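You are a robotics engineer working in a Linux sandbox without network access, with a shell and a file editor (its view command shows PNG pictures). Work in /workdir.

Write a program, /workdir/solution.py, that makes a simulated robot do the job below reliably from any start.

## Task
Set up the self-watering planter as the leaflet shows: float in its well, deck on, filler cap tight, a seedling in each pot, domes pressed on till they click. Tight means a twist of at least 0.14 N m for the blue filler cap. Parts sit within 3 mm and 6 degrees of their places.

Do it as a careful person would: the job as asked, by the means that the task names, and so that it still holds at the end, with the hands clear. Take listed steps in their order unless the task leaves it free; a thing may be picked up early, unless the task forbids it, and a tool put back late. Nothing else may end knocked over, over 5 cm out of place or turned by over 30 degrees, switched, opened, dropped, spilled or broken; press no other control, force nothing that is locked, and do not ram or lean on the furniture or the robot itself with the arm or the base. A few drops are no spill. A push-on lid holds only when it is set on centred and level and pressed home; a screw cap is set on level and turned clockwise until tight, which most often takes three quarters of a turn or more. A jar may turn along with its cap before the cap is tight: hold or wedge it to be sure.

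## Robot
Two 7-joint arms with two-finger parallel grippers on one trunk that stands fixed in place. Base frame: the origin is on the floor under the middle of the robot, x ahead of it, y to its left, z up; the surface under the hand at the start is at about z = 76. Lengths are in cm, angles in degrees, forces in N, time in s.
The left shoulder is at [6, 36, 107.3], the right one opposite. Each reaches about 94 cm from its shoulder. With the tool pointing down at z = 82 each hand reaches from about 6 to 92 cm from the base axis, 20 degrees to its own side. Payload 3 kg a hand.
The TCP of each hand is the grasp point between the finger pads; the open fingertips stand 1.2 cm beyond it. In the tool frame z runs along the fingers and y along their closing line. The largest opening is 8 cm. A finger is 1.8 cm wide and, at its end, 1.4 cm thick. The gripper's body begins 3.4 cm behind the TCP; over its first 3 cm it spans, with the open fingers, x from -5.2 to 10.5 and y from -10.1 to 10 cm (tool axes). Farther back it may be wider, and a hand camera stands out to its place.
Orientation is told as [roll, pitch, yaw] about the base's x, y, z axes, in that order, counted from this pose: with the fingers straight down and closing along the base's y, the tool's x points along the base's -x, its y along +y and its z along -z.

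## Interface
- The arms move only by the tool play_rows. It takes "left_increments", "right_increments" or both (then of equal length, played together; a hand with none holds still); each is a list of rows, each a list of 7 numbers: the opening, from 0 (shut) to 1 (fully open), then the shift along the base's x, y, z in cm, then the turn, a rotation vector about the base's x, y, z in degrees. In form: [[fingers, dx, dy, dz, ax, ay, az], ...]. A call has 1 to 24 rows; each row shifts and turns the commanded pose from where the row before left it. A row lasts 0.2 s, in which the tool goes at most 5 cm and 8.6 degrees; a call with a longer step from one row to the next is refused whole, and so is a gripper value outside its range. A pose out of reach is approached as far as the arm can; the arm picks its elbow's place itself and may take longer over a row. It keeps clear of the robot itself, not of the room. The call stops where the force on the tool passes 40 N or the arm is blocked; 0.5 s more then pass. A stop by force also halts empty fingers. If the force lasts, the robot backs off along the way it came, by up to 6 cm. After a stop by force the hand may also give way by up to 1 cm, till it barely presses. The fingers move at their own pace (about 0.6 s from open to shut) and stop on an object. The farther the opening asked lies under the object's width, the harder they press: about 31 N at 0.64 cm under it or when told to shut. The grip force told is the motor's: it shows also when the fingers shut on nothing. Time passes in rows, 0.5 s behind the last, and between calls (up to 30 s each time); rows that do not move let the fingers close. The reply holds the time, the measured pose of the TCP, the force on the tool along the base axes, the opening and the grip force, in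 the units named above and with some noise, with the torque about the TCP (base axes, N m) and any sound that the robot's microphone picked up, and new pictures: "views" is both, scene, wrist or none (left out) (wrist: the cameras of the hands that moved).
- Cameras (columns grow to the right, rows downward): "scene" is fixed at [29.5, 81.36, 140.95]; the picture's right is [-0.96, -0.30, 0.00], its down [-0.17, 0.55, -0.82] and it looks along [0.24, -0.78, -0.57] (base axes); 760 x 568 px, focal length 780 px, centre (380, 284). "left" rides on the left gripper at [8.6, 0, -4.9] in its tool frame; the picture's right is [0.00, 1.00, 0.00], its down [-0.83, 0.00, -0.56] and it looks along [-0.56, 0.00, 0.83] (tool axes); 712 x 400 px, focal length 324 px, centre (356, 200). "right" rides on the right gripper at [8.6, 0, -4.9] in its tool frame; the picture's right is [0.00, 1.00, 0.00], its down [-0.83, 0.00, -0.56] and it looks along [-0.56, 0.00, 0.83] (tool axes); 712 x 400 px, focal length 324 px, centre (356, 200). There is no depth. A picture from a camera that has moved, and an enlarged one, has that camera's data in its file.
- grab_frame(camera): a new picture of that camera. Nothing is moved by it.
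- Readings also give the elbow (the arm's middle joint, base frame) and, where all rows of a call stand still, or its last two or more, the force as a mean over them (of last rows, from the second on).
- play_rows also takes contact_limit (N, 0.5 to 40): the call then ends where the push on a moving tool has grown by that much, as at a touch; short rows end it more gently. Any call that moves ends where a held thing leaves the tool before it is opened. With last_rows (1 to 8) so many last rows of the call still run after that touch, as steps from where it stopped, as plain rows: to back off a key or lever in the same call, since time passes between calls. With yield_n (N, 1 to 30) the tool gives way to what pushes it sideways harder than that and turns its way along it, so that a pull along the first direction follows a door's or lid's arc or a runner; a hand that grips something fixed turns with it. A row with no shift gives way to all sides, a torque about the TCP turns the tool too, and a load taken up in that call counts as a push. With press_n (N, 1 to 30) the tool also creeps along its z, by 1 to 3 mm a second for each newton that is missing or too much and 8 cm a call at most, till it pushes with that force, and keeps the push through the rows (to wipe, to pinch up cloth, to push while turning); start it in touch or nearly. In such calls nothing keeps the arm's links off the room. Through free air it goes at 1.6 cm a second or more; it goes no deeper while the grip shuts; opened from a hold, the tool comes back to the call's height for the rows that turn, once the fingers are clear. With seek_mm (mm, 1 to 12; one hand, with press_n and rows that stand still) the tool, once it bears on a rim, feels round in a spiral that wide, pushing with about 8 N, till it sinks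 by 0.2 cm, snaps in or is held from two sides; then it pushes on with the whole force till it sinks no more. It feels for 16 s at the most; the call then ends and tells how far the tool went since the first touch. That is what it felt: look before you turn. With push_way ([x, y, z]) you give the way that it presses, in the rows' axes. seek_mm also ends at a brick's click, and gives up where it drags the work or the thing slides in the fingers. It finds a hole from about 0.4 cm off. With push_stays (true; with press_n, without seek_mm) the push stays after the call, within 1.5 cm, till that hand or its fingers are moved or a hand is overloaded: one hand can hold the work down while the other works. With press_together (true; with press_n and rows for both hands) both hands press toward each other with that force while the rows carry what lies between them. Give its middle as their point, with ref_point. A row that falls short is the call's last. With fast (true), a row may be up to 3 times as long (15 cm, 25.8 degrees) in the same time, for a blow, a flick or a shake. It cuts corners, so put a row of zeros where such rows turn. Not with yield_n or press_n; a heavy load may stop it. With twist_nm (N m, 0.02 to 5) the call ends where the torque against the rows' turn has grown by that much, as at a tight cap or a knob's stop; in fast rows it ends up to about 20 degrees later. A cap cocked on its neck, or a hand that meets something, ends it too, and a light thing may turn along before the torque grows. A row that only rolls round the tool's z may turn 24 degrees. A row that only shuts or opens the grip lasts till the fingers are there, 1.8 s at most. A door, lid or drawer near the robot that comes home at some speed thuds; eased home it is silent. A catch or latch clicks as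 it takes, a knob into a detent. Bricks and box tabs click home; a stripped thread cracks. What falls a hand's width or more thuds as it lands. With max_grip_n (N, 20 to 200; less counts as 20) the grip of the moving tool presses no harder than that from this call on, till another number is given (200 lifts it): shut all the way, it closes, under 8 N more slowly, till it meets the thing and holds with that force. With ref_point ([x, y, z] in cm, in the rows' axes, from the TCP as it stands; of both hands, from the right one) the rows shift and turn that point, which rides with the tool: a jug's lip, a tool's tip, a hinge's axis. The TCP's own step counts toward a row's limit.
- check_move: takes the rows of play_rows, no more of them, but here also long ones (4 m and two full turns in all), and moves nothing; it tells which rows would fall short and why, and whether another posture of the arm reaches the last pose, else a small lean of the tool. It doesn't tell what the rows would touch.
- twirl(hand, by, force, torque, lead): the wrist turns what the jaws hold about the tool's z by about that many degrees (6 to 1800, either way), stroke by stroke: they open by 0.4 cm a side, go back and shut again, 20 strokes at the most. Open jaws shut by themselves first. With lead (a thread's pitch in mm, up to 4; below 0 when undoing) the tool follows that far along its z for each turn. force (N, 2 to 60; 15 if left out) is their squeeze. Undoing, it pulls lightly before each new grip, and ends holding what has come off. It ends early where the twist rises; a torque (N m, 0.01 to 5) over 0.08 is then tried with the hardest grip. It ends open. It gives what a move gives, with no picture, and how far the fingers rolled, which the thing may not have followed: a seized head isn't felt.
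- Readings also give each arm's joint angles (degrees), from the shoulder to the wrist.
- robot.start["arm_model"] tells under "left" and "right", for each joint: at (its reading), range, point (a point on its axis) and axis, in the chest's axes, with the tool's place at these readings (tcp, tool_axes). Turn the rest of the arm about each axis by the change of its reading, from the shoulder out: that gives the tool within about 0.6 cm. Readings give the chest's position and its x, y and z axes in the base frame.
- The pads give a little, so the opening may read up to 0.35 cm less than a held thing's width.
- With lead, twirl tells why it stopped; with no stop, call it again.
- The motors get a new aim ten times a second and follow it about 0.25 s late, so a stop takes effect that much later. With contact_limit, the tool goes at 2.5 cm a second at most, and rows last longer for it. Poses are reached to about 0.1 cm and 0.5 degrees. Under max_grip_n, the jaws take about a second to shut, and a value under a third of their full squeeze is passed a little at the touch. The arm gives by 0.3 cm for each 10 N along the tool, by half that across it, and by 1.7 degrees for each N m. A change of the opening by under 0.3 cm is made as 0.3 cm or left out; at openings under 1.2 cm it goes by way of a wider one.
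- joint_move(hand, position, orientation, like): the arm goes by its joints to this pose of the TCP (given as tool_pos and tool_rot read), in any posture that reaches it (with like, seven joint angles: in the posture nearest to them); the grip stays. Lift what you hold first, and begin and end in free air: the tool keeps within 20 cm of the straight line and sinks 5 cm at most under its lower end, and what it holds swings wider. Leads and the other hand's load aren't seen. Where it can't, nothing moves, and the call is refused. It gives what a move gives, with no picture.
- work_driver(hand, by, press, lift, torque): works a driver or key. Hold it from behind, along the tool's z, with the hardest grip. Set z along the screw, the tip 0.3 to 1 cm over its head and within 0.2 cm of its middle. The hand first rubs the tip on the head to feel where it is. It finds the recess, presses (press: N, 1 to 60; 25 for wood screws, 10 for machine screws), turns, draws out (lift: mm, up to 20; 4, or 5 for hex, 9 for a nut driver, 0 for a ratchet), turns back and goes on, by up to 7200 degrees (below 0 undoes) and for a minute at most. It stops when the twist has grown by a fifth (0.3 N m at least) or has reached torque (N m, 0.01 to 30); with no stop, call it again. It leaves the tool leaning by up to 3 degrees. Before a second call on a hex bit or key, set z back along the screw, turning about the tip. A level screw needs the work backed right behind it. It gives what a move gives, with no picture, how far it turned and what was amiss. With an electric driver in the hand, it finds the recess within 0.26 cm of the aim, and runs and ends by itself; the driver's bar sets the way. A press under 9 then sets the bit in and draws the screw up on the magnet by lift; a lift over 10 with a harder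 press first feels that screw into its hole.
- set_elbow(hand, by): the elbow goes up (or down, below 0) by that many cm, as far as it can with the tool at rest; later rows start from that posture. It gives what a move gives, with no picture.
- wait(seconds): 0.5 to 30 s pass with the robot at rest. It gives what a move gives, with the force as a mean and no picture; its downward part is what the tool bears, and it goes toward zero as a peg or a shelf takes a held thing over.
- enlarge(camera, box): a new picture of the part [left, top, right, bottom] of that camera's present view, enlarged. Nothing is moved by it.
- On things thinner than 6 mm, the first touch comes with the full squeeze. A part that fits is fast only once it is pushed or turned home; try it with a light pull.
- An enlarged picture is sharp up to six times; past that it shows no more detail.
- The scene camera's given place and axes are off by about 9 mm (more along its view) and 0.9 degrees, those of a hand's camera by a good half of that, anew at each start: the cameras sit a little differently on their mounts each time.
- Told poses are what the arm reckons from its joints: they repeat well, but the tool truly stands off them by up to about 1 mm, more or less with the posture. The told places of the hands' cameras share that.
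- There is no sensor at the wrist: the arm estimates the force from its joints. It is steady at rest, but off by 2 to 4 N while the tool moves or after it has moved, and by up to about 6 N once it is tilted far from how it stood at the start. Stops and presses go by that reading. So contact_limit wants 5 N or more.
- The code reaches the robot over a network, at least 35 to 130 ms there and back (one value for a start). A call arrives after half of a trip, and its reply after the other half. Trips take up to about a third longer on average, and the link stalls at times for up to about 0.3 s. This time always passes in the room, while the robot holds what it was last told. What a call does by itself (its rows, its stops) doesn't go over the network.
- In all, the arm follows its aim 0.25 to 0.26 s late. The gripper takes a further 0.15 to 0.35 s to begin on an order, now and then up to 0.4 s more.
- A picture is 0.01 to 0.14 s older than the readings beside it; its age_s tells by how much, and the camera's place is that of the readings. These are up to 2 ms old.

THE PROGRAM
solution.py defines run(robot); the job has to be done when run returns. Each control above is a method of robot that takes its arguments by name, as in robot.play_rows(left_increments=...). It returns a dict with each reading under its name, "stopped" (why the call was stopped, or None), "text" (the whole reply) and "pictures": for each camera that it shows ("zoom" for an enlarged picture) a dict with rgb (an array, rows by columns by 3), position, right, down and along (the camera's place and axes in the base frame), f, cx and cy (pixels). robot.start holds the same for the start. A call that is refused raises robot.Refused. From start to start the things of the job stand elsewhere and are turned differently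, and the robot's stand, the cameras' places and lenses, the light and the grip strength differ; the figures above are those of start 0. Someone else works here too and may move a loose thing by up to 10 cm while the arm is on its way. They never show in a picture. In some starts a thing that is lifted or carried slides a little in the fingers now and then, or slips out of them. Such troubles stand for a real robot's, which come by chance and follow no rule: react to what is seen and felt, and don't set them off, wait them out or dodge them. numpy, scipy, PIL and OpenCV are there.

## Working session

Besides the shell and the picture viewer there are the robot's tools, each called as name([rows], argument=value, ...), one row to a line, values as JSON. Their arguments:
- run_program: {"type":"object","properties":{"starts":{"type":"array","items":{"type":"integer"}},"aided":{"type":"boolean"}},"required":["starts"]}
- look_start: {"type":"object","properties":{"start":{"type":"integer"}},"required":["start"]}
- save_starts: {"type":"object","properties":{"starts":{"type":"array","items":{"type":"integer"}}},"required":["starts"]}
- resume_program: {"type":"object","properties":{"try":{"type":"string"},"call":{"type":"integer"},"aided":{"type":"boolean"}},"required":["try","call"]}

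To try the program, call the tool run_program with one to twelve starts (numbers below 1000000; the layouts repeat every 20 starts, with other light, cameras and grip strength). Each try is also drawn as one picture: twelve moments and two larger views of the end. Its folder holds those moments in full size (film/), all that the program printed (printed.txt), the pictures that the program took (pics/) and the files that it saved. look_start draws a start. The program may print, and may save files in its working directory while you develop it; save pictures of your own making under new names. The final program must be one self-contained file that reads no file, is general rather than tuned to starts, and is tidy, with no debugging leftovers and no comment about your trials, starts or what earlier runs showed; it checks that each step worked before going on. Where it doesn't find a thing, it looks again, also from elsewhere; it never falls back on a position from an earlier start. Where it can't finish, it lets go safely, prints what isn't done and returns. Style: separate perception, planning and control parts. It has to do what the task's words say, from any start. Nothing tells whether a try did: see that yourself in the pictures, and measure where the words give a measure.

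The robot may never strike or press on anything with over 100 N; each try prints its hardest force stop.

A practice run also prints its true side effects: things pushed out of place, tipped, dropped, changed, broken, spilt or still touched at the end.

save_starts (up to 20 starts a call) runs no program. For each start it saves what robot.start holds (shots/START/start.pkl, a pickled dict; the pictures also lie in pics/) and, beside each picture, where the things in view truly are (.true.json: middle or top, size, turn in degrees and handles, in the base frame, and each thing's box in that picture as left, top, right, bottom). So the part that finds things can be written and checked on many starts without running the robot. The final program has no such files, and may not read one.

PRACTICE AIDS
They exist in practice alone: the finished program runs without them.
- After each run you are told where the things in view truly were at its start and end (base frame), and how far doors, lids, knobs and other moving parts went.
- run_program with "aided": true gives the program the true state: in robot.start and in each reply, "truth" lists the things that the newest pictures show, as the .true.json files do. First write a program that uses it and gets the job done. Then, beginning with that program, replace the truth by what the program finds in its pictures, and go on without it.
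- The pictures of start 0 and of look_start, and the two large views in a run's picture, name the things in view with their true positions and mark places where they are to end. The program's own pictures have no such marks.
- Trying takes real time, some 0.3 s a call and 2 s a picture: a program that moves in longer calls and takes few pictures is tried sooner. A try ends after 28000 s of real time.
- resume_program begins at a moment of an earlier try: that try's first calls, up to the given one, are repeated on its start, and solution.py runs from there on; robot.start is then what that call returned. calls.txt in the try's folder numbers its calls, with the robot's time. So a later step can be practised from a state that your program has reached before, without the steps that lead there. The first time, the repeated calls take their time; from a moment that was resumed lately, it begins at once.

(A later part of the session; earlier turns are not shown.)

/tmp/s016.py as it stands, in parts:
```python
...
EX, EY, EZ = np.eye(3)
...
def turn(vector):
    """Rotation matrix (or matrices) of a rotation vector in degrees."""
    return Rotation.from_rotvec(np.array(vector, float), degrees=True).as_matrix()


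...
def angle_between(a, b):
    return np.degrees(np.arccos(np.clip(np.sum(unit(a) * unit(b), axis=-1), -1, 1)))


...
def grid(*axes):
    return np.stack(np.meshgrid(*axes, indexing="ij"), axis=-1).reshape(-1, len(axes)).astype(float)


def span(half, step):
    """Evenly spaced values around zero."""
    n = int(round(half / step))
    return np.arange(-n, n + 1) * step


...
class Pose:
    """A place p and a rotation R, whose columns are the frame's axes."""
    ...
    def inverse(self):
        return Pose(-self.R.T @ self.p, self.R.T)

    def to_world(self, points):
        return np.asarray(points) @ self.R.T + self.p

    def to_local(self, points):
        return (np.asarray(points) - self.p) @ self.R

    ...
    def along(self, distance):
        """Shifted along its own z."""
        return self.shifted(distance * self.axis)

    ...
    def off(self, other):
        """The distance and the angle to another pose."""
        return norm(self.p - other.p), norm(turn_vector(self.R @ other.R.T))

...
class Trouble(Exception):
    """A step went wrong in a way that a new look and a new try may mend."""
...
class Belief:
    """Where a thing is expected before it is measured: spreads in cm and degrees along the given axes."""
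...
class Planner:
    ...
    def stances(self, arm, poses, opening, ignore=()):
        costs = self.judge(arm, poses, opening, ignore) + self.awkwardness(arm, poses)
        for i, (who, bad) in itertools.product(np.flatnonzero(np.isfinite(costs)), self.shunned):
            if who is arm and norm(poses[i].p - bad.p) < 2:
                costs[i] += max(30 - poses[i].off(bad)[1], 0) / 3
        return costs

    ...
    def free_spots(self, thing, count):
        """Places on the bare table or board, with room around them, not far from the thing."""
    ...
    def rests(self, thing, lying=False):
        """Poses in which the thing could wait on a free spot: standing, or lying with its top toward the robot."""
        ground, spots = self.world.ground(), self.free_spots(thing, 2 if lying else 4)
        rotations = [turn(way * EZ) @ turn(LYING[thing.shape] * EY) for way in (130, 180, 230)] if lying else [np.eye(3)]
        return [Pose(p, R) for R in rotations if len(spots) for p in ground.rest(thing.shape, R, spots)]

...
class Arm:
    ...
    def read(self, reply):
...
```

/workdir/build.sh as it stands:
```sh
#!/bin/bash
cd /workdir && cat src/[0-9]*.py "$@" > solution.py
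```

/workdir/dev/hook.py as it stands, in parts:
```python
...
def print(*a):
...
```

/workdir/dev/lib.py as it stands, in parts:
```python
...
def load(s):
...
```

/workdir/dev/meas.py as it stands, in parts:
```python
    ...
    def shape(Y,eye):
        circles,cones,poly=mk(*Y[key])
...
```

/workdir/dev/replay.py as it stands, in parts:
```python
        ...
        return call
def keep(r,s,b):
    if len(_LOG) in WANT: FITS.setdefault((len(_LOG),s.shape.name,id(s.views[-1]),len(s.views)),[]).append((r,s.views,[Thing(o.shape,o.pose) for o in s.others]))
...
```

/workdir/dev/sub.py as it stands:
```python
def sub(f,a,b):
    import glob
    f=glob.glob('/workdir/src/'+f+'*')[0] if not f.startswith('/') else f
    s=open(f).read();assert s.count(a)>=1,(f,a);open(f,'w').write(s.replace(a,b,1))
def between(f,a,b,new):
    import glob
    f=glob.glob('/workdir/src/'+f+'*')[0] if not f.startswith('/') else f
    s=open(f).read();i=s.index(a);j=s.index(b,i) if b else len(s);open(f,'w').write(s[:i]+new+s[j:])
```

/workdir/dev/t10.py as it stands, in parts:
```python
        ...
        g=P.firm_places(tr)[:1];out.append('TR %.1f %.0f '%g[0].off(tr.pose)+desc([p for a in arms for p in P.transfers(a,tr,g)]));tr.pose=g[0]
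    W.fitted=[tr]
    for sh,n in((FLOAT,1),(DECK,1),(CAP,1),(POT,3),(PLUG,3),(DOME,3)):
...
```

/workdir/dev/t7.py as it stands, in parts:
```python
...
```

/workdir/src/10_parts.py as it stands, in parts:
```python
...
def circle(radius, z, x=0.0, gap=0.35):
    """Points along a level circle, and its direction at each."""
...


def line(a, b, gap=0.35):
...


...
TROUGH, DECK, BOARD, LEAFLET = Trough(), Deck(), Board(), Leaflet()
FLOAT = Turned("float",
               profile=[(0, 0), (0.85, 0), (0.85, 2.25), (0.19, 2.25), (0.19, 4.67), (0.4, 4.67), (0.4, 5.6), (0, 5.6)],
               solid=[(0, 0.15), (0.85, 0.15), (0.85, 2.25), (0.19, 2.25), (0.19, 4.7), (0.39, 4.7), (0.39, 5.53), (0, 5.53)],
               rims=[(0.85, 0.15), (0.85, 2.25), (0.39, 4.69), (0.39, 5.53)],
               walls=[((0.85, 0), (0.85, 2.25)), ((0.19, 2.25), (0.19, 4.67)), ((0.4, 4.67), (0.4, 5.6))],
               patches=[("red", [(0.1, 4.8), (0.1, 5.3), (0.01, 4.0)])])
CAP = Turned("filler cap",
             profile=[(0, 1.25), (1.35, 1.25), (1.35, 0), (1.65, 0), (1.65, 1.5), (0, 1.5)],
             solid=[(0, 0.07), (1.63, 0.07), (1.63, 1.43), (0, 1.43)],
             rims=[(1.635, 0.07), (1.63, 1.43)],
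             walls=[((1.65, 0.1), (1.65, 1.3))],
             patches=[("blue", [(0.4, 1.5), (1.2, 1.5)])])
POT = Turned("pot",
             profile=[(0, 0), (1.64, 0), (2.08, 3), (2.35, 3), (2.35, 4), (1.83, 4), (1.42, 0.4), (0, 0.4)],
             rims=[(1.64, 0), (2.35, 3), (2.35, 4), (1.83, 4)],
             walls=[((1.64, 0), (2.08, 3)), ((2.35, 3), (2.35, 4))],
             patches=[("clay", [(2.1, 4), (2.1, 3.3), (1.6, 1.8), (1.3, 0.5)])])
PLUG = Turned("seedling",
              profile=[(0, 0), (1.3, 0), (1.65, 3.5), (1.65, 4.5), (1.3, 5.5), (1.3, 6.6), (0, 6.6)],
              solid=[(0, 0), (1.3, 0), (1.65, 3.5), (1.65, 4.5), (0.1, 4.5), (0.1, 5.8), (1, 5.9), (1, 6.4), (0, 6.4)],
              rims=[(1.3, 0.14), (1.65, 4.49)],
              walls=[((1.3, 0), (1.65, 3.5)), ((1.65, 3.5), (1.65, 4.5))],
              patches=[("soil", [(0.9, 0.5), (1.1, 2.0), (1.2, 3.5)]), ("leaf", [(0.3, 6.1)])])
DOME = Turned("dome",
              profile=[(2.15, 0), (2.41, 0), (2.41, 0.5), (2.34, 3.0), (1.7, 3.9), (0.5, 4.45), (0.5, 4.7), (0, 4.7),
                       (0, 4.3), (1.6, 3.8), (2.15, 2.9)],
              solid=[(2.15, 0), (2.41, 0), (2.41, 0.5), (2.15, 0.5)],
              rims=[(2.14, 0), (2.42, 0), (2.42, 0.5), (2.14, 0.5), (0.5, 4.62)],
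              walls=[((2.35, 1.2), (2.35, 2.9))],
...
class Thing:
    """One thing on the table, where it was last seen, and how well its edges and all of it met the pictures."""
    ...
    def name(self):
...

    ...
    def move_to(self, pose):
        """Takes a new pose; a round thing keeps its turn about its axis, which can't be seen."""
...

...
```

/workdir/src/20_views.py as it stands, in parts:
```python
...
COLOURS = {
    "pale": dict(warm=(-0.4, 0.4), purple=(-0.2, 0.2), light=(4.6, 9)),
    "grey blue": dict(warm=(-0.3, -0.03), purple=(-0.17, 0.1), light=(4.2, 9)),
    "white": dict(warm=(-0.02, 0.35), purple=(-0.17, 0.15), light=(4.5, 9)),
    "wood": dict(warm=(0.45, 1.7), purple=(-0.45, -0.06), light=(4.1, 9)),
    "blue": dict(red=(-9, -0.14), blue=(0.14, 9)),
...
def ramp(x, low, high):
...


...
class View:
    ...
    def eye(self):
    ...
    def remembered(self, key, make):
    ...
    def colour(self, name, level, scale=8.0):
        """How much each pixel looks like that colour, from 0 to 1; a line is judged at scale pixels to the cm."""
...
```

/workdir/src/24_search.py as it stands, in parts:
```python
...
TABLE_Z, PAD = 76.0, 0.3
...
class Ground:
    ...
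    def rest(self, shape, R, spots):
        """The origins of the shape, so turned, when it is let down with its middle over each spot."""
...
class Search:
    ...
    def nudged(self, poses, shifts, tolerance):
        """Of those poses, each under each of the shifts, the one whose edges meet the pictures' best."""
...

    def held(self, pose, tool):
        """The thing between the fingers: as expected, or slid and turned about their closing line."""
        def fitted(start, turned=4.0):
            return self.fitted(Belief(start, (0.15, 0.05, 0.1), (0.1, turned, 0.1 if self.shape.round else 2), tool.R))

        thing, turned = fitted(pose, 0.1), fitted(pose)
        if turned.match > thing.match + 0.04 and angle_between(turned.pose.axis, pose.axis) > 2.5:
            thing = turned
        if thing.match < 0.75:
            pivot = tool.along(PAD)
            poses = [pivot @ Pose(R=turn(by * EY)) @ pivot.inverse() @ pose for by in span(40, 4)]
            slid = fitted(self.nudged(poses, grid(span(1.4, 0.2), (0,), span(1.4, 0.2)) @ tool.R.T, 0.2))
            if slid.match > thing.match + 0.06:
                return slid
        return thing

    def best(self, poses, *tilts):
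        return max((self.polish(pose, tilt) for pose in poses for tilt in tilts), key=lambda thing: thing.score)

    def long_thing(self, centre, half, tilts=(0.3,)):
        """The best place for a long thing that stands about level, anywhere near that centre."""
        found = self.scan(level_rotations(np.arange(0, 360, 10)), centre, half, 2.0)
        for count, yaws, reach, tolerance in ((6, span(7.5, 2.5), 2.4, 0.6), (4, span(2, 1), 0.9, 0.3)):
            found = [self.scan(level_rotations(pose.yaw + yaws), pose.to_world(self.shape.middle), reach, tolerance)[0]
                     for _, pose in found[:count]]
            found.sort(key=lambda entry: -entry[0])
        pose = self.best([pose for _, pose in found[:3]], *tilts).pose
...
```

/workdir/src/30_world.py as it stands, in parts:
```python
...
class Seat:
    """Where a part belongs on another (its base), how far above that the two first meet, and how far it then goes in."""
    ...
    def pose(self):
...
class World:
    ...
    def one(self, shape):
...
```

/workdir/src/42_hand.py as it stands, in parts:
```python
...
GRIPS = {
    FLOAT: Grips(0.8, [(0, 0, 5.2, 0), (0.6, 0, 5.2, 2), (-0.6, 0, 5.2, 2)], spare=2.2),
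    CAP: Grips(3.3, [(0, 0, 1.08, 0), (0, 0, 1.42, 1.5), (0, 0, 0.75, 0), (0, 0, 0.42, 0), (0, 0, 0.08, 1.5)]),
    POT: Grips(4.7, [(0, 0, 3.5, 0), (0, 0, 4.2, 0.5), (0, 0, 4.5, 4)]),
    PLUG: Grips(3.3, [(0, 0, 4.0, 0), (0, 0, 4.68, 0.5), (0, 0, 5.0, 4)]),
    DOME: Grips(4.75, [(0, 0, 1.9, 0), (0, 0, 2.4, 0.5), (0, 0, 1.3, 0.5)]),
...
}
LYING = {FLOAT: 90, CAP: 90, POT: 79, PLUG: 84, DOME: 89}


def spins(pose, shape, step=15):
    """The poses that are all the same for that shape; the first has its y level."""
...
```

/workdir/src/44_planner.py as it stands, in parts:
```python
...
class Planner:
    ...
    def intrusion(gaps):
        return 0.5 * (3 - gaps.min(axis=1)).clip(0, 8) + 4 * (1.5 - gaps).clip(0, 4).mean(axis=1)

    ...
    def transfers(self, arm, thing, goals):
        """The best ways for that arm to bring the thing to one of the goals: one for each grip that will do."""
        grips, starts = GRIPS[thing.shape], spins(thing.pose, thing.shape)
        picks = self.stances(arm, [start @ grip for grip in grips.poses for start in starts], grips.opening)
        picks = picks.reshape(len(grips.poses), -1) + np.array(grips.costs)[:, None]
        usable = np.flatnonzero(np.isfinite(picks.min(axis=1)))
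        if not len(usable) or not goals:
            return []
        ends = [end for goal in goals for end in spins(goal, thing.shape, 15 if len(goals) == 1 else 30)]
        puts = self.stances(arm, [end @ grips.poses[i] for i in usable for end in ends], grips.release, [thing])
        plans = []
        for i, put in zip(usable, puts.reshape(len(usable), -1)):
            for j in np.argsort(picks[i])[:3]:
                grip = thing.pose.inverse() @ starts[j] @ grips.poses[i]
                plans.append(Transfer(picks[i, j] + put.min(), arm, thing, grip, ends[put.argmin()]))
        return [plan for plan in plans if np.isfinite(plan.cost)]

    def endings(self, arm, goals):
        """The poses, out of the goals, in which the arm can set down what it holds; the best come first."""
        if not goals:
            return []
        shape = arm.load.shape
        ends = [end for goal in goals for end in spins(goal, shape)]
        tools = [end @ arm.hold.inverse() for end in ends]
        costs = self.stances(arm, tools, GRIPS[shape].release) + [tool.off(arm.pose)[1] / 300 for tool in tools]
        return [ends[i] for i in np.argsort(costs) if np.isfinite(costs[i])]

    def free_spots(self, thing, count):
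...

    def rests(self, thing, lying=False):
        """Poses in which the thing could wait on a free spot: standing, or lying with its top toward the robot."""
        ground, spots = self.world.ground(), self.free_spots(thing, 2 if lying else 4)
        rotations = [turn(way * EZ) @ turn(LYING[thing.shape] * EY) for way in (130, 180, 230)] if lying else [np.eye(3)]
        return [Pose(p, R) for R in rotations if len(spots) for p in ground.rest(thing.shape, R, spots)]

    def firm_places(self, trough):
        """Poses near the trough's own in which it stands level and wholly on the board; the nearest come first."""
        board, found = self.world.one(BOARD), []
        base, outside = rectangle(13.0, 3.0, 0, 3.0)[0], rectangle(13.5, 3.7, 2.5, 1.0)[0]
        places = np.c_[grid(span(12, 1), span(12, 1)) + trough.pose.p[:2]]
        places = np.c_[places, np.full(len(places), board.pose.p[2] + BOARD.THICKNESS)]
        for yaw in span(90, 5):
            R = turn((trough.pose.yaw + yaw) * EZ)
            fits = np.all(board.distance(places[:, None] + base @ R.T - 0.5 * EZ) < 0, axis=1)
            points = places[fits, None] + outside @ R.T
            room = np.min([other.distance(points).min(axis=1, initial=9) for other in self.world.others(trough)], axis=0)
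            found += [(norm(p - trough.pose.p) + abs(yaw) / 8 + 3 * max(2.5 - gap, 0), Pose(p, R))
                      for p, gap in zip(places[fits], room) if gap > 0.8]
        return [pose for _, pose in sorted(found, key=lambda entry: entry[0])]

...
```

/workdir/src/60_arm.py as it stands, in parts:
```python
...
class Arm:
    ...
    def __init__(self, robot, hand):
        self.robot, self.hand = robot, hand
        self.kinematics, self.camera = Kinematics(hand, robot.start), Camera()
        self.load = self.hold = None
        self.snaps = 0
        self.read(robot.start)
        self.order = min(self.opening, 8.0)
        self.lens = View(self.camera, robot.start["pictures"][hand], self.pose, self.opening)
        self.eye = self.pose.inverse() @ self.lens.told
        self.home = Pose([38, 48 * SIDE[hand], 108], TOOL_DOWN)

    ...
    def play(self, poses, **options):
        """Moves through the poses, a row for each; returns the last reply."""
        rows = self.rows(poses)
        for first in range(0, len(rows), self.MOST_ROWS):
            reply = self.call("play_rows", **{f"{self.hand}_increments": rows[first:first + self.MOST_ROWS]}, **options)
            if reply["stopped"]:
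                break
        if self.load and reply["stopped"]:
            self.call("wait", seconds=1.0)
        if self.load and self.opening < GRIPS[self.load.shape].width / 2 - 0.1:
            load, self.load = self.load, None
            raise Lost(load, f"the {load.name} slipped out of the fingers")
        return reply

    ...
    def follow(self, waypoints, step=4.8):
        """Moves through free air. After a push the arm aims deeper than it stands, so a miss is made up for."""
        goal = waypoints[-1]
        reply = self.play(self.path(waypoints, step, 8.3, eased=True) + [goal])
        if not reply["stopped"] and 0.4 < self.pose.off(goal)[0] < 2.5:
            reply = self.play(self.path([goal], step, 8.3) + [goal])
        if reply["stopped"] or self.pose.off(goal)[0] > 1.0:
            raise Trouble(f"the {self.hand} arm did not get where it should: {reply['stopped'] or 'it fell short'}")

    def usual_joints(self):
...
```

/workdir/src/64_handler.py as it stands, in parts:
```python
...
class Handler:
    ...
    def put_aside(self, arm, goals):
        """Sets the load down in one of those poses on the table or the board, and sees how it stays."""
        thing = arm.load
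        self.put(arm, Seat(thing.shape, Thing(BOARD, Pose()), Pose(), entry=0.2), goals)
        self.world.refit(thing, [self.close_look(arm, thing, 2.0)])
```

```bash
cd /workdir && grep -A32 "== screw" runs/017_start0/trace.txt | sed -n 5,24p | cut -c1-330; for s in 0 8 15; do grep -E "held|lowered" runs/017_start$s/trace.txt | head -24 | awk '/held/{h=$0} /lowered/{print h, "||", $4,$5,$6,$7,$8,$9,$10}' | sed -e 's/  */ /g' | cut -d' ' -f5- | cut -c1-170; echo; done
```

```text
  190 124   refit filler cap 2 s0.84 m0.82 n2 [ 70.72 -23.04  76.7 ] t0  err[0.02 0.06 0.  ] tilt 0.0/0
  206 134   held filler cap m0.60 slid [ 0.17  0.02 -0.09] [ 0.   -0.02 -0.  ]  err[-0.15 -0.07  0.05] tilt 0.4/1
  206 135   planter ['0.88', '0.88']  err[0.   0.05 0.02] tilt 0.3/0 yaw0.1
  206 135   base deck ['0.81'] [51.3   5.03 83.48]  err[0.   0.03 0.08] tilt 0.3/0 yaw0.1
  214 139    play_rows {'contact_limit': 6.0} stopped in row 10 (right hand): the force on the tool changed by as much as was asked [51.49, -5.31, 86.14] [-0.8, 0.4, -0.7]
  223 141    play_rows {'press_n': 8, 'seek_mm': 3, 'push_way': [-0.0036839451462351755, 0.0023599872917161916, -0.999990429458272]} the right tool went since the first touch: [-0.38, -0.43, 0.05] / stopped in row 6 (right hand): it sank and bears again, or is held from two sides; the commanded pose is now the measured one [51.0
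  225 142   lowered left 0.02 off [-0.44 -0.46  0.02] F [ 0.   0.  -0.9] op 3.17 dq 33
  229 145   planter ['0.84', '0.85']  err[-0.02 -0.06  0.01] tilt 0.3/0 yaw0.3
  229 145   seen_in filler cap True [(0.73, 0.69, [-0.0, 0.02, -0.22], 0.2), (0.73, 0.69, [-0.01, 0.03, -0.14], 1.2)]
  244 153    play_rows {'contact_limit': 6.0} stopped in row 10 (left hand): the force on the tool changed by as much as was asked [51.39, 16.81, 84.13] [1.0, 0.4, 0.6]
  250 158   refit filler cap 1 s0.73 m0.69 n2 [51.09 -5.75 84.49] t0  err[-0.01  0.05 -0.11] tilt 0.3/0
  256 161   refit filler cap 1 s0.74 m0.70 n2 [51.04 -5.78 84.55] t0  err[-0.06  0.02 -0.05] tilt 0.3/0
  256 161   refit filler cap 2 s0.80 m0.77 n2 [51.06 -5.77 84.55] t0  err[-0.04  0.03 -0.05] tilt 0.3/0
  295 167    twirl {'hand': 'right', 'by': 360, 'force': 25, 'torque': 0.25, 'lead': 3} fingers rolled: 360.0 / strokes: 4 [51.02, -5.82, 84.8] [-0.2, 1.0, -1.3]
  326 168    twirl {'hand': 'right', 'by': 360, 'force': 25, 'torque': 0.25, 'lead': 3} fingers rolled: 360.0 / strokes: 4 [50.99, -5.85, 84.65] [0.2, 1.0, -0.3]
  340 169    twirl {'hand': 'right', 'by': 360, 'force': 25, 'torque': 0.25, 'lead': 3} fingers rolled: 2.0 / strokes: 2 / stopped: the twist at the wrist rose to the torque asked for [51.03, -5.83, 84.72] [0.2, 0.7, 0.2]
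  344 172   planter ['0.76', '0.75']  err[-0.05 -0.04  0.  ] tilt 0.3/0 yaw0.0
  344 172   seen_in filler cap True [(0.72, 0.68, [0.02, -0.07, -0.62], 0.1), (0.73, 0.69, [0.03, -0.18, -0.59], 4.6)]
  344 172 == put pot 1 in
  344 172 take left pot cost 2.7 [55.4 33.3 81.5] y-30 l[ 0. -0.] -> [51.3 13.4 84.4] y-31 l[0. 0.] tilt 0>0
float m0.63 slid [-0.04 -0.01 -0.05] [-0. -0.01 0. ] err[0.05 0.01 0.02] tilt 0.1/0 || left 0.02 off [ 0.05 -0.02 0.02]
deck m0.80 slid [0.06 0. 0.02] [-0.02 -0. 0.13] err[-0.01 0.03 0.02] tilt 0.1/0 yaw-0.1 || left 0.04 off [0.07 0.04 0.04] F
{'press_n': 8, 'seek_mm': 3, 'push_way': [-0.0036839451462351755, 0.0023599872917161916, -0.999990429458272]} the right tool went since the first touch: [-0.38, -0.43, 0.
pot m0.75 slid [ 0.01 0.06 -0.04] [-0.01 0.08 -0. ] err[-0.01 0.01 0.03] tilt 0.5/0 || left 0.09 off [-0.01 -0.06 0.09] F
pot m0.76 slid [ 0.01 0.02 -0.03] [0.01 0.07 0. ] err[ 0.06 0.06 -0.05] tilt 0.4/0 || left 0.02 off [-0.02 -0. 0.02] F
pot m0.73 slid [ 0. -0.01 -0.03] [-0.04 0.03 0. ] err[-0.07 0.05 0.03] tilt 0.4/0 || left 0.06 off [0. 0.02 0.06] F
seedling m0.72 slid [-0.06 -0.01 -0.09] [ 0.03 -0.04 -0. ] err[ 0.12 0. -0.08] tilt 0.2/1 || left -0.06 off [ 0.05 -0.02 -0.06]
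seedling m0.69 slid [-0.01 0.03 -0.13] [ 0.05 -0.02 0. ] err[ 0.06 0.06 -0.05] tilt 0.2/1 || left 0.00 off [ 0.07 -0.03 0.
seedling m0.72 slid [-0.03 -0.03 -0.04] [-0.01 -0.03 -0. ] err[ 0.06 0.03 -0.08] tilt 0.0/0 || left 0.04 off [0.02 0.01 0.04] F
dome m0.72 slid [-0.19 0. 0.11] [ 0.01 -0.06 0. ] err[ 0.07 0.07 -0.16] tilt 0.6/1 || left -0.03 off [-0.03 -0.02 -0.03] F
dome m0.70 slid [-0.09 0.02 0.03] [-0.08 -0.08 0.01] err[ 0.09 0.08 -0.06] tilt 0.6/0 || left 0.03 off [-0.01 -0.05 0.03] F

float m0.65 slid [-0.03 -0.02 0.04] [ 0.01 0. -0. ] err[-0.08 -0.05 0.07] tilt 0.3/0 || left 0.00 off [-0.01 0.02 0. ]
deck m0.75 slid [0.07 0.04 0.02] [ 0.01 -0. -0.12] err[-0.1 -0.03 -0.03] tilt 0.1/0 yaw0.2 || left 0.05 off [-0.03 -0.01 0.05] F
filler cap m0.63 slid [ 0.02 0. -0.02] [0. 0.01 0. ] err[-0.1 -0.05 0.14] tilt 0.1/3 || left 0.11 off [ 0.03 -0.08 0.11]
pot m0.79 slid [ 0.02 -0.06 -0.03] [-0.03 0.04 -0. ] err[-0.02 -0.05 -0.03] tilt 0.1/0 || left -0.01 off [ 0.03 -0.01 -0.01]
pot m0.74 slid [ 0.03 -0.04 -0.01] [ 0.04 0.01 -0. ] err[-0.03 -0. -0.05] tilt 0.3/0 || left 0.06 off [-0.09 -0.01 0.06] F
pot m0.76 slid [-0.01 0.01 0.02] [-0.02 0.04 -0. ] err[-0.01 -0.01 -0.01] tilt 0.3/0 || left 0.08 off [-0.01 -0.04 0.08] F
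seedling m0.70 slid [ 0. 0.02 -0.05] [ 0. -0.07 -0. ] err[ 0. -0.06 -0. ] tilt 0.4/0 || left -0.01 off [-0.07 0.04 -0.01] F
seedling m0.69 slid [ 0.03 -0. -0.07] [ 0. -0.06 -0. ] err[-0.02 -0.01 0.05] tilt 0.4/0 || left 0.02 off [0.03 0.05 0.02] F
seedling m0.71 slid [ 0. 0.03 -0.02] [ 0.01 -0.07 0. ] err[-0.08 -0.05 0.03] tilt 0.7/1 || left 0.02 off [ 0.06 -0.05 0.02]
dome m0.73 slid [-0.09 0.01 0.09] [-0.03 -0.08 0.01] err[ 0.08 -0.06 -0.11] tilt 0.2/0 || left -0.00 off [-0.01 -0.03 -0. ]
dome m0.74 slid [-0.16 -0.02 0.08] [ 0. -0.04 0. ] err[ 0.07 -0.13 -0.08] tilt 0.2/0 || left 0.02 off [-0.05 -0.03 0.02] F

float m0.62 slid [ 0.15 -0.01 0.19] [-0.01 -0.01 0. ] err[-0.03 -0.08 0.09] tilt 0.1/0 || left 0.09 off [ 0.05 -0.06 0.09]
deck m0.77 slid [ 0.03 -0.05 0.03] [ 0.06 -0.01 0.05] err[-0.06 0.01 0.04] tilt 0.3/0 yaw-0.4 || left 0.07 off [0.03 0. 0.07] F
{'press_n': 8, 'seek_mm': 3, 'push_way': [-0.00029981781490160845, -0.0005617321707827209, -0.9999997972831007]} the right tool went since the first touch: [0.02, -0.15, 
pot m0.77 slid [ 0.01 -0.02 -0.02] [ 0.01 0.05 -0. ] err[-0.06 0.06 -0.06] tilt 0.1/0 || left 0.08 off [-0.08 0.03 0.08] F
pot m0.78 slid [ 0.04 -0.01 -0.01] [-0. 0. 0.] err[-0.01 -0.02 -0.04] tilt 0.0/0 || left 0.01 off [-0.01 0.08 0.01] F
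pot m0.74 slid [0.02 0.01 0. ] [ 0.03 0.03 -0. ] err[-0.04 0.08 0.03] tilt 0.1/0 || left -0.03 off [-0.03 -0.02 -0.03] F
seedling m0.71 slid [-0.01 0.04 -0.05] [ 0.07 -0.03 0. ] err[0.06 0. 0.01] tilt 0.1/1 || left 0.02 off [0.09 0.01 0.02] F
seedling m0.69 slid [ 0.02 0.04 -0.07] [ 0.01 -0.04 -0. ] err[-0.02 0.05 -0.04] tilt 0.4/1 || left -0.01 off [ 0.01 -0.01 -0.01]
seedling m0.51 slid [0. 0.04 0.03] [ 0.01 -0. 0.01] err[-0.02 0.04 0.04] tilt 0.1/2 || left 0.05 off [-0.02 -0. 0.05] F
seedling m0.72 slid [ 0.02 -0.01 -0.05] [-0.04 -0.05 -0. ] err[0.06 0.02 0.02] tilt 0.8/0 || left 0.01 off [-0.06 0.05 0.01] F
dome m0.75 slid [-0.07 0.01 0.05] [-0.02 -0.04 0.01] err[ 0.18 -0.07 -0.08] tilt 0.3/0 || left 0.07 off [0.16 0.05 0.07] F
```

```bash
cd /workdir && cat > dev/t17.py <<'E'
"clutter side/top view from a run"
import sys
sys.argv=['x',sys.argv[1],'quiet','63'];exec(open('/workdir/dev/replay.py').read())
W=STATE['job'].world;C=W.clutter;b=W.one(BOARD).middle
D=C.distances;seen=C.seen.reshape(C.SIZE);bare=C.bare.reshape(C.SIZE)
def col(i):
    im=np.zeros(D[i].shape+(3,),np.uint8);im[:]=(255,255,255);im[seen[i]<=2]=(170,170,170);im[(seen[i]>2)&(bare[i]<.1*seen[i]+.1)]=(255,220,120);im[D[i]<0]=(200,0,0);return im
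ims=[]
for dy in (-21,-14,-8,-2):
    j=int(round((b[1]+dy-C.LOW[1])/1.5));im=cv2.resize(col((slice(None),j)).transpose(1,0,2)[::-1],None,fx=6,fy=6,interpolation=0)
    x=int((b[0]+26.5-C.LOW[0])/1.5*6);z=int(im.shape[0]-(114.5-C.LOW[2])/1.5*6);cv2.circle(im,(x,z),4,(0,0,255),-1);cv2.line(im,(int((b[0]-C.LOW[0])*4),0),(int((b[0]-C.LOW[0])*4),999),(0,160,0));ims.append(im)
top=[cv2.resize(col((slice(None),slice(None),k))[::-1,::-1],None,fx=3,fy=3,interpolation=0) for k in (0,6,12,18)]
a=np.vstack([np.hstack(ims[:2]),np.hstack(ims[2:])]);t=np.vstack([np.hstack(top[:2]),np.hstack(top[2:])]);t=cv2.resize(t,(a.shape[1],t.shape[0]),interpolation=0)
cv2.imwrite('/workdir/v/a.png',np.vstack([a,t])[...,::-1])
E
python dev/t17.py 017_start9
```

```text
(no output)
```

View /workdir/v/a.png

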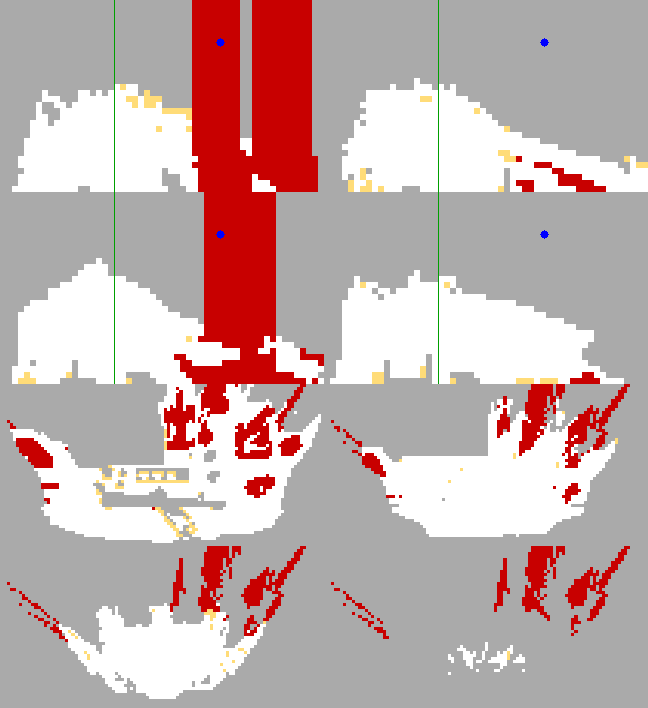

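```bash
cd /workdir && python - <<'E'
exec(open('/workdir/dev/sub.py').read())
# memory
between('20','    def colour(self','    def colour_scores','''    def colour(self, name, level, scale=8.0):
        """How much each pixel looks like that colour, from 0 to 1; a line is judged at scale pixels to the cm."""
        if name.startswith("not "):
            return 1 - self.colour(name[4:], level, scale)
        width = 2 * int(0.6 * 1.3 ** np.rint(np.log(scale) / np.log(1.3))) + 1 if name == "white line" else 0

        def pyramid():
            hues = self.hues()
            if width:
                ridge = cv2.morphologyEx(hues["whiteness"], cv2.MORPH_TOPHAT, np.ones((width, width), np.uint8))
                likeness = cv2.dilate(ramp(ridge, 0.08, 0.22) * ramp(abs(hues["warm"]), 0.6, 0.4), np.ones((3, 3)))
            else:
                margins = [np.minimum(hues[measure] - low, high - hues[measure]) / (0.15 if measure == "light" else 0.04)
                           for measure, (low, high) in COLOURS[name].items()]
                likeness = np.prod(ramp(np.array(margins), -1, 1), axis=0)
            levels = itertools.accumulate(range(3), lambda picture, _: cv2.pyrDown(picture), initial=likeness)
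            return [np.uint8(255 * picture + 0.5) for picture in levels]
        return self.remembered((name, width), pyramid)[level]

''')
E
grep -n "\.colour(" src/*.py | cut -c1-170; python - <<'E'
import time,numpy as np
a=np.random.rand(400,712,3).astype(np.float32)*200
t=time.time()
for i in range(20): r,g,b=np.moveaxis(np.log(a+6)-a.min(axis=2,keepdims=True),2,0);d=(r-g,b-g,r-b,r+b-2*g,np.minimum(r,b))
print((time.time()-t)/20)
E
```

```text
src/20_views.py:37:        pale = view.colour("pale", 1) > 0.9
src/20_views.py:93:            shown[shown] = self.colour("leaf", 2)[row, column] < 0.15
src/20_views.py:180:            return 1 - self.colour(name[4:], level, scale)
src/20_views.py:203:            likeness = self.colour(name, level, self.scale(thing.middle))[row, column]
src/24_search.py:164:            here, around = (cv2.GaussianBlur(view.colour(name, level, scale) * clear, (0, 0), n * blur) for n in (1, 3))
src/26_clutter.py:18:        backdrop = np.maximum.reduce([view.colour(name, 1) for name in ("pale", "green")]) * ~view.clear_of(large, 1)
src/26_clutter.py:19:        bare = cv2.erode(np.uint8(backdrop + view.colour("wood", 1) > 0.4), np.ones((5, 5), np.uint8))
0.013232553005218506
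```

```bash
cd /workdir && python - <<'E'
exec(open('/workdir/dev/sub.py').read())
sub('20','return self.remembered((name, width), pyramid)[level]','return self.remembered((name, width), pyramid)[level] * np.float32(1 / 255)')
# in-hand fit
between('24','    def held(self','    def best(self','''    def held(self, pose, tool):
        """The thing between the fingers: as expected, or slid and turned about their closing line.

        One picture tells depth poorly, so the thing counts as unmoved unless it shows beside its place.
        """
        def fitted(start, shift, turned, axes=tool.R):
            return self.fitted(Belief(start, shift, (0.1, turned, 0.1 if self.shape.round else 2), axes))

        sight = tool.to_local(pose.to_world(self.shape.middle)) - tool.to_local(self.views[0].eye.p)
        axes = tool.R @ turn(np.degrees(np.arctan2(sight[0], sight[2])) * EY)
        thing = fitted(pose, (0.1, 0.05, 0.004), 0.1, axes) if self.shape.round else fitted(pose, 0.1, 0.1)
        slid, turned = fitted(pose, (0.15, 0.05, 0.1), 0.1), fitted(pose, (0.15, 0.05, 0.1), 4.0)
        if abs((thing.pose.p - pose.p) @ axes[:, 0]) > 0.2 or slid.match > thing.match + 0.1:
            thing = slid
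        if turned.match > slid.match + 0.04 and angle_between(turned.pose.axis, pose.axis) > 2.5:
            thing = turned
        if thing.match < 0.75:
            pivot = tool.along(PAD)
            poses = [pivot @ Pose(R=turn(by * EY)) @ pivot.inverse() @ pose for by in span(40, 4)]
            start = self.nudged(poses, grid(span(1.4, 0.2), (0,), span(1.4, 0.2)) @ tool.R.T, 0.2)
            far = fitted(start, (0.15, 0.05, 0.1), 4.0)
            if far.match > max(thing.match, slid.match) + 0.06:
                return far
        return thing

''')
E
cat > dev/t18.py <<'E'
"held fits from runs: errors"
import sys
sys.argv=['x',sys.argv[1],'quiet'];exec(open('/workdir/dev/replay.py').read())
for l in _OUT:
    if ' held ' in l or '!!' in l: print(' '.join(l.split()[2:])[:130])
import resource;print(resource.getrusage(resource.RUSAGE_SELF).ru_maxrss/1e3)
E
(python dev/t18.py 017_start0 > /tmp/a0 2>&1 &  python dev/t18.py 017_start9 > /tmp/a9 2>&1; wait); cat /tmp/a0 /tmp/a9
```

```text
Traceback (most recent call last):
  File "/workdir/dev/t18.py", line 3, in <module>
    sys.argv=['x',sys.argv[1],'quiet'];exec(open('/workdir/dev/replay.py').read())
                                       ~~~~^^^^^^^^^^^^^^^^^^^^^^^^^^^^^^^^^^^^^^^
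  File "<string>", line 33, in <module>
  File "/workdir/src/70_job.py", line 149, in run
    Job(robot).run()
    ~~~~~~~~~~~~~~^^
  File "/workdir/src/70_job.py", line 32, in run
    while steps and self.attempt(*steps[0]):
                    ~~~~~~~~~~~~^^^^^^^^^^^
  File "/workdir/dev/hook.py", line 47, in new
    f(*a, **k); return old(*a, **k)
                       ~~~^^^^^^^^^
  File "/workdir/src/70_job.py", line 46, in attempt
    action()
    ~~~~~~^^
  File "/workdir/src/70_job.py", line 97, in fit
    self.handler.put(arm, seat)
    ~~~~~~~~~~~~~~~~^^^^^^^^^^^
  File "/workdir/src/64_handler.py", line 99, in put
    tool = self.hover(arm, seat, goals)
  File "/workdir/src/64_handler.py", line 74, in hover
    world.refit_base(seat.base, close)
    ~~~~~~~~~~~~~~~~^^^^^^^^^^^^^^^^^^
  File "/workdir/dev/hook.py", line 42, in new
    r = old(*a, **k); f(r, *a, **k); return r
  File "/workdir/src/30_world.py", line 156, in refit_base
    found = self.search(base, [view]).fitted(Belief(base.pose, (0.1, 0.1, 0.01), (0.03, 0.03, 0.05)), 0.2)
  File "/workdir/dev/hook.py", line 42, in new
    r = old(*a, **k); f(r, *a, **k); return r
                      ~^^^^^^^^^^^^
TypeError: keep() takes 3 positional arguments but 4 were given
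Traceback (most recent call last):
  File "/workdir/dev/t18.py", line 3, in <module>
    sys.argv=['x',sys.argv[1],'quiet'];exec(open('/workdir/dev/replay.py').read())
                                       ~~~~^^^^^^^^^^^^^^^^^^^^^^^^^^^^^^^^^^^^^^^
  File "<string>", line 33, in <module>
  File "/workdir/src/70_job.py", line 149, in run
    Job(robot).run()
    ~~~~~~~~~~~~~~^^
  File "/workdir/src/70_job.py", line 32, in run
    while steps and self.attempt(*steps[0]):
                    ~~~~~~~~~~~~^^^^^^^^^^^
  File "/workdir/dev/hook.py", line 47, in new
    f(*a, **k); return old(*a, **k)
                       ~~~^^^^^^^^^
  File "/workdir/src/70_job.py", line 46, in attempt
    action()
    ~~~~~~^^
  File "/workdir/src/70_job.py", line 97, in fit
    self.handler.put(arm, seat)
    ~~~~~~~~~~~~~~~~^^^^^^^^^^^
  File "/workdir/src/64_handler.py", line 99, in put
    tool = self.hover(arm, seat, goals)
  File "/workdir/src/64_handler.py", line 74, in hover
    world.refit_base(seat.base, close)
    ~~~~~~~~~~~~~~~~^^^^^^^^^^^^^^^^^^
  File "/workdir/dev/hook.py", line 42, in new
    r = old(*a, **k); f(r, *a, **k); return r
  File "/workdir/src/30_world.py", line 156, in refit_base
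    found = self.search(base, [view]).fitted(Belief(base.pose, (0.1, 0.1, 0.01), (0.03, 0.03, 0.05)), 0.2)
  File "/workdir/dev/hook.py", line 42, in new
    r = old(*a, **k); f(r, *a, **k); return r
                      ~^^^^^^^^^^^^
TypeError: keep() takes 3 positional arguments but 4 were given
```

```bash
cd /workdir && sed -i 's/def keep(r,s,b):/def keep(r,s,*b):/' dev/replay.py && (python dev/t18.py 017_start0 > /tmp/a0 2>&1 &  python dev/t18.py 017_start9 > /tmp/a9 2>&1; wait); tail -n 16 /tmp/a0 /tmp/a9
```

```text
==> /tmp/a0 <==
  File "/workdir/src/70_job.py", line 149, in run
    Job(robot).run()
    ~~~~~~~~~~~~~~^^
  File "/workdir/src/70_job.py", line 32, in run
    while steps and self.attempt(*steps[0]):
                    ~~~~~~~~~~~~^^^^^^^^^^^
  File "/workdir/dev/hook.py", line 47, in new
    f(*a, **k); return old(*a, **k)
                       ~~~^^^^^^^^^
  File "/workdir/src/70_job.py", line 49, in attempt
    print(f"To {name}: {trouble}.")
    ~~~~~^^^^^^^^^^^^^^^^^^^^^^^^^^
  File "/workdir/dev/hook.py", line 16, in print
    if _T[k] > 3 or _T['t'] > 1300: raise RuntimeError('dev abort')
                                    ^^^^^^^^^^^^^^^^^^^^^^^^^^^^^^^
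RuntimeError: dev abort

==> /tmp/a9 <==
play_rows {'press_n': 8, 'seek_mm': 3, 'push_way': [-0.0008651733173321611, -0.0017578144472530336, -0.9999980807799067]} the righ
held filler cap m0.59 slid [-0.02 -0. -0.03] [ 0. -0.05 -0. ] err[-0.16 -0.05 -0. ] tilt 0.1/0
play_rows {'press_n': 8, 'seek_mm': 3, 'push_way': [-0.0004218669145246177, -0.0007731629756958279, -0.9999996121235794]} the righ
play_rows {} stopped in row 5 (left hand): the held thing left the tool; the commanded pose is now the measured one [61.18, 29.11,
!! To put pot 1 in: the pot slipped out of the fingers.
held pot m0.73 slid [-0.02 0.02 -0.02] [-0.01 0.05 0. ] err[-0.02 -0.05 -0. ] tilt 0.3/0
held pot m0.78 slid [-0.02 0.05 -0.03] [0.07 0.02 0. ] err[-0.03 -0.08 0.02] tilt 0.3/0
held pot m0.74 slid [-0.03 -0.03 -0.04] [0.09 0.06 0. ] err[-0.06 -0.03 0.01] tilt 0.2/0
held seedling m0.71 slid [-0.01 0. -0.01] [-0.02 -0.06 -0. ] err[ 0.02 0.02 -0.02] tilt 0.3/0
held seedling m0.69 slid [-0.04 -0.01 -0.07] [ 0.01 -0.04 -0. ] err[-0.01 -0.13 -0.03] tilt 0.4/0
held seedling m0.69 slid [-0.03 0.01 -0.05] [-0.01 -0.04 -0. ] err[-0.01 0.07 -0.05] tilt 0.1/0
held dome m0.72 slid [-0.02 0.02 -0.02] [-0.01 0.03 0. ] err[-0.03 -0.06 -0.01] tilt 0.5/0
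held dome m0.71 slid [0.01 0.01 0.01] [0.01 0. 0. ] err[ 0.02 -0.03 -0.04] tilt 0.3/0
held dome m0.70 slid [ 0.01 -0.01 0.02] [-0.02 0.03 0.01] err[-0.06 -0.03 -0. ] tilt 0.1/0
!! The planter is set up.
461.968
```

```bash
cd /workdir && head -8 /tmp/a0 | cut -c1-200; python - <<'E'
exec(open('/workdir/dev/sub.py').read())
sub('42','''LYING = {FLOAT: 90, CAP: 90, POT: 79, PLUG: 84, DOME: 89}
''','''
# The tilt at which each part lies on its side, and one from which it safely falls back onto its foot.
LYING = {FLOAT: 90, CAP: 90, POT: 79, PLUG: 84, DOME: 89}
RIGHTING = {FLOAT: 12, CAP: 28, POT: 16, PLUG: 12, DOME: 24}
''')
sub('44','''        ends = [end for goal in goals for end in spins(goal, thing.shape, 15 if len(goals) == 1 else 30)]
        puts = self.stances(arm, [end @ grips.poses[i] for i in usable for end in ends], grips.release, [thing])
        plans = []
        for i, put in zip(usable, puts.reshape(len(usable), -1)):
''','''        ends = [end for goal in goals for end in spins(goal, thing.shape, 180 if goal.tilt > 8 else 15 if len(goals) == 1 else 30)]
        puts = self.stances(arm, [end @ grips.poses[i] for i in usable for end in ends], grips.release, [thing])
        plans = []
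        for i, put in zip(usable, puts.reshape(len(usable), -1) + [3 * (end.tilt > 8) for end in ends]):
''')
sub('44','''        costs = self.stances(arm, tools, GRIPS[shape].release) + [tool.off(arm.pose)[1] / 300 for tool in tools]
''','''        costs = self.stances(arm, tools, GRIPS[shape].release)
        costs += [tool.off(arm.pose)[1] / 300 + 3 * (end.tilt > 8) for tool, end in zip(tools, ends)]
''')
between('44','    def rests(self','    def firm_places','''    def rests(self, thing, lying=False):
        """Poses in which to leave the thing on a free spot: so that it stands, or lying with its top toward the robot."""
        ground, spots = self.world.ground(), self.free_spots(thing, 2 if lying else 3)
        if lying:
            rotations = [turn(way * EZ) @ turn(LYING[thing.shape] * EY) for way in (130, 180, 230)]
        else:
            rotations = [np.eye(3), *(turn(way * EZ) @ turn(RIGHTING[thing.shape] * EY) for way in range(0, 360, 45))]
        return [Pose(p, R) for R in rotations if len(spots) for p in ground.rest(thing.shape, R, spots)]

''')
sub('44','''        return 0.5 * (3 - gaps.min(axis=1)).clip(0, 8) + 4 * (1.5 - gaps).clip(0, 4).mean(axis=1)''',
'''        """The cost of coming near the clutter. It stays finite, as the clutter's outline is only a bound."""
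        return np.interp(gaps.min(axis=1), (-6, 0, 1, 2, 3.5), (30, 10, 3.5, 1, 0)) + 4 * (1.5 - gaps).clip(0, 4).mean(axis=1)''')
sub('64','''        self.put(arm, Seat(thing.shape, Thing(BOARD, Pose()), Pose(), entry=0.2), goals)
''','''        self.put(arm, Seat(thing.shape, Thing(BOARD, Pose()), Pose(), entry=0.2), goals)
        if thing.shape.round and thing.pose.tilt < 45:
            thing.move_to(Pose(self.world.ground().rest(thing.shape, np.eye(3), thing.pose.p[None, :2])[0]))
''')
sub('60','''        if reply["stopped"] or self.pose.off(goal)[0] > 1.0:
            raise Trouble(f"the {self.hand} arm did not get where it should: {reply['stopped'] or 'it fell short'}")
''','''        if reply["stopped"] or self.pose.off(goal)[0] > 1.0:
            raise Trouble(f"the {self.hand} arm did not get where it should: {reply['stopped'] or 'it fell short'}")
''')
E
cat par.sh; python - <<'E'
import pickle
s,l=pickle.load(open('/workdir/runs/017_start9/log.pkl','rb'))
r=l[87][2];print(r.keys());print(r['text']);print(r['stopped'])
E
```

```text
Traceback (most recent call last):
  File "/workdir/src/70_job.py", line 43, in attempt
    self.mover.back_off()
    ~~~~~~~~~~~~~~~~~~~^^
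  File "/workdir/src/62_mover.py", line 39, in back_off
    arm.follow([pose], 1.5)
    ~~~~~~~~~~^^^^^^^^^^^^^
  File "/workdir/src/60_arm.py", line 76, in follow
#!/bin/bash
# par.sh script  -> runs it over all 20 starts on two cores
cd /workdir; python $1 0 1 2 3 4 5 6 7 8 9 > v/o1.txt 2>&1 & python $1 10 11 12 13 14 15 16 17 18 19 > v/o2.txt 2>&1; wait; cat v/o1.txt v/o2.txt
dict_keys(['stopped', 'text', 'time_s', 'left_tool_pos', 'left_tool_rot', 'left_contact_force', 'left_ft_torque', 'left_opening', 'left_grasp_force', 'left_joint angles', 'left_elbow', 'right_tool_pos', 'right_tool_rot', 'right_contact_force', 'right_ft_torque', 'right_opening', 'right_grasp_force', 'right_joint angles', 'right_elbow', "right joints allow a turn about the tool's z of", 'the right wrist leant on something, up to 7 N', 'chest position', 'chest axes', 'truth', 'pictures'])
time_s: 129.8
left_tool_pos: [37.98, 47.99, 108.04]
left_tool_rot: [0.1, 0.2, -0.1]
left_contact_force: [0.3, -0.7, 1.0]
left_ft_torque: [0.1, -0.02, -0.01]
left_opening: 7.99
left_grasp_force: 0.1
left_joint angles: [-24.1, -38.0, 3.3, 152.6, 2.0, 65.4, -22.4]
left_elbow: [-5.6, 30.3, 137.31]
right_tool_pos: [78.23, -11.91, 90.27]
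right_tool_rot: [-0.1, 10.1, 75.1]
right_contact_force: [-2.0, 1.4, -0.3]
right_ft_torque: [0.07, -0.15, 0.02]
right_opening: 3.0
right_grasp_force: 0.0
right_joint angles: [8.7, 57.9, 22.0, 55.4, -27.4, 76.9, -45.1]
right_elbow: [36.01, -28.29, 117.62]
right joints allow a turn about the tool's z of: [170.0, -170.0]
the right wrist leant on something, up to 7 N
chest position: [-0.02, 0.01, 107.31]
chest axes: [[1.0, 0.0, 0.0001], [0.0, 1.0, 0.0], [-0.0001, 0.0, 1.0]]
None
```

```bash
cd /workdir && python - <<'E'
exec(open('/workdir/dev/sub.py').read())
sub('60','''        self.snaps = 0
''','''        self.snaps, self.leaning = 0, False
''')
sub('60','''            if reply["stopped"]:
                break
''','''            was_leaning, self.leaning = self.leaning, "leant on" in reply["text"]
            if self.leaning and not was_leaning:
                raise Trouble(f"the {self.hand} arm brushed against something")
            if reply["stopped"]:
                break
''')
E
./build.sh dev/hook.py; sed -i 's/W.fitted=\[tr\]/W.fitted=[tr];W.level=tr.pose.p[2]/' dev/t10.py; time ./par.sh dev/t10.py
```

```text
Traceback (most recent call last):
  File "/workdir/dev/t10.py", line 35, in <module>
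    d+=' up:'+desc([p for a in arms for p in P.transfers(a,t,P.rests(t))])
                                                             ~~~~~~~^^^
  File "/workdir/src/44_planner.py", line 134, in rests
    rotations = [np.eye(3), *(turn(way * EZ) @ turn(RIGHTING[thing.shape] * EY) for way in range(0, 360, 45))]
                ^^^^^^^^^^^^^^^^^^^^^^^^^^^^^^^^^^^^^^^^^^^^^^^^^^^^^^^^^^^^^^^^^^^^^^^^^^^^^^^^^^^^^^^^^^^^^^
  File "/workdir/src/44_planner.py", line 134, in <genexpr>
    rotations = [np.eye(3), *(turn(way * EZ) @ turn(RIGHTING[thing.shape] * EY) for way in range(0, 360, 45))]
                                                    ~~~~~~~~^^^^^^^^^^^^^
KeyError: <x.Deck object at 0x7f2a2e7ebcb0>
10 | fl r20[y105 l30>y15 l30] up:r18[y105 l30>y195 l30] | de r8[y-0 l0>y-0 l0] | fi r12[y105 l0>y105 l0] | po l4[y-30 l0>y-30 l0] | po l4[y15 l0>y-30 l0] | po l6[y60 l0>y-255 l0] | se l5[y0 l0>y30 l0] | se l7[y0 l0>y45 l0] | se r7[y-15 l0>y30 l0] | do r9[y-60 l20>y-60 l20] | do r10[y135 l20>y90 l20] | do r50[y15 l20>y60 l20] up:r49[y15 l20>y105 l20] | 18s
11 | fl r6[y30 l20>y120 l20] | de r14[y0 l0>y0 l0] | fi r61[y-60 l10>y-60 l10] up:r62[y-60 l10>y-90 l10] | po l3[y-0 l0>y-0 l0] | po l3[y-45 l0>y-0 l0] | po l7[y-0 l0>y-45 l0] | se l5[y-0 l0>y-30 l0] | se l7[y45 l0>y-0 l0] | se(84) r26[y181 l54>y0 l30] up:l16[y1 l14>y-135 l82] | do r6[y75 l0>y75 l0] | do(21) r29[y4 l28>y186 l10] up:r29[y4 l28>y216 l10] | do r31[y15 l20>y75 l20] up:r30[y15 l20>y75 l20] | 19s
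12 | TR 2.0 15 l3[y-107 l0>y-92 l0] | fl r39[y-15 l10>y30 l10] up:r33[y105 l60>y233 l64] | de l14[y0 l0>y-2 l0] | fi r5[y-15 l10>y-15 l10] | po l3[y-30 l0>y-30 l0] | po l4[y15 l0>y-30 l0] | po(79) l60[y71 l41>y-167 l40] up:l22[y-104 l17>y-155 l85] | se l5[y-0 l0>y30 l0] | se l6[y0 l0>y45 l0] | se l6[y-30 l0>y15 l0] | do r6[y60 l0>y60 l0] | do r38[y0 l20>y45 l20] up:r36[y0 l20>y-0 l20] | do r53[y-30 l20>y15 l20] up:r52[y-30 l20>y-30 l20] | 16s
Traceback (most recent call last):
  File "/workdir/dev/t10.py", line 35, in <module>
    d+=' up:'+desc([p for a in arms for p in P.transfers(a,t,P.rests(t))])
                                                             ~~~~~~~^^^
  File "/workdir/src/44_planner.py", line 134, in rests
    rotations = [np.eye(3), *(turn(way * EZ) @ turn(RIGHTING[thing.shape] * EY) for way in range(0, 360, 45))]
                ^^^^^^^^^^^^^^^^^^^^^^^^^^^^^^^^^^^^^^^^^^^^^^^^^^^^^^^^^^^^^^^^^^^^^^^^^^^^^^^^^^^^^^^^^^^^^^
  File "/workdir/src/44_planner.py", line 134, in <genexpr>
    rotations = [np.eye(3), *(turn(way * EZ) @ turn(RIGHTING[thing.shape] * EY) for way in range(0, 360, 45))]
                                                    ~~~~~~~~^^^^^^^^^^^^^
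KeyError: <x.Deck object at 0x7fd4ea5ebcb0>
real	1m7.316s
user	1m11.637s
sys	0m1.517s
```

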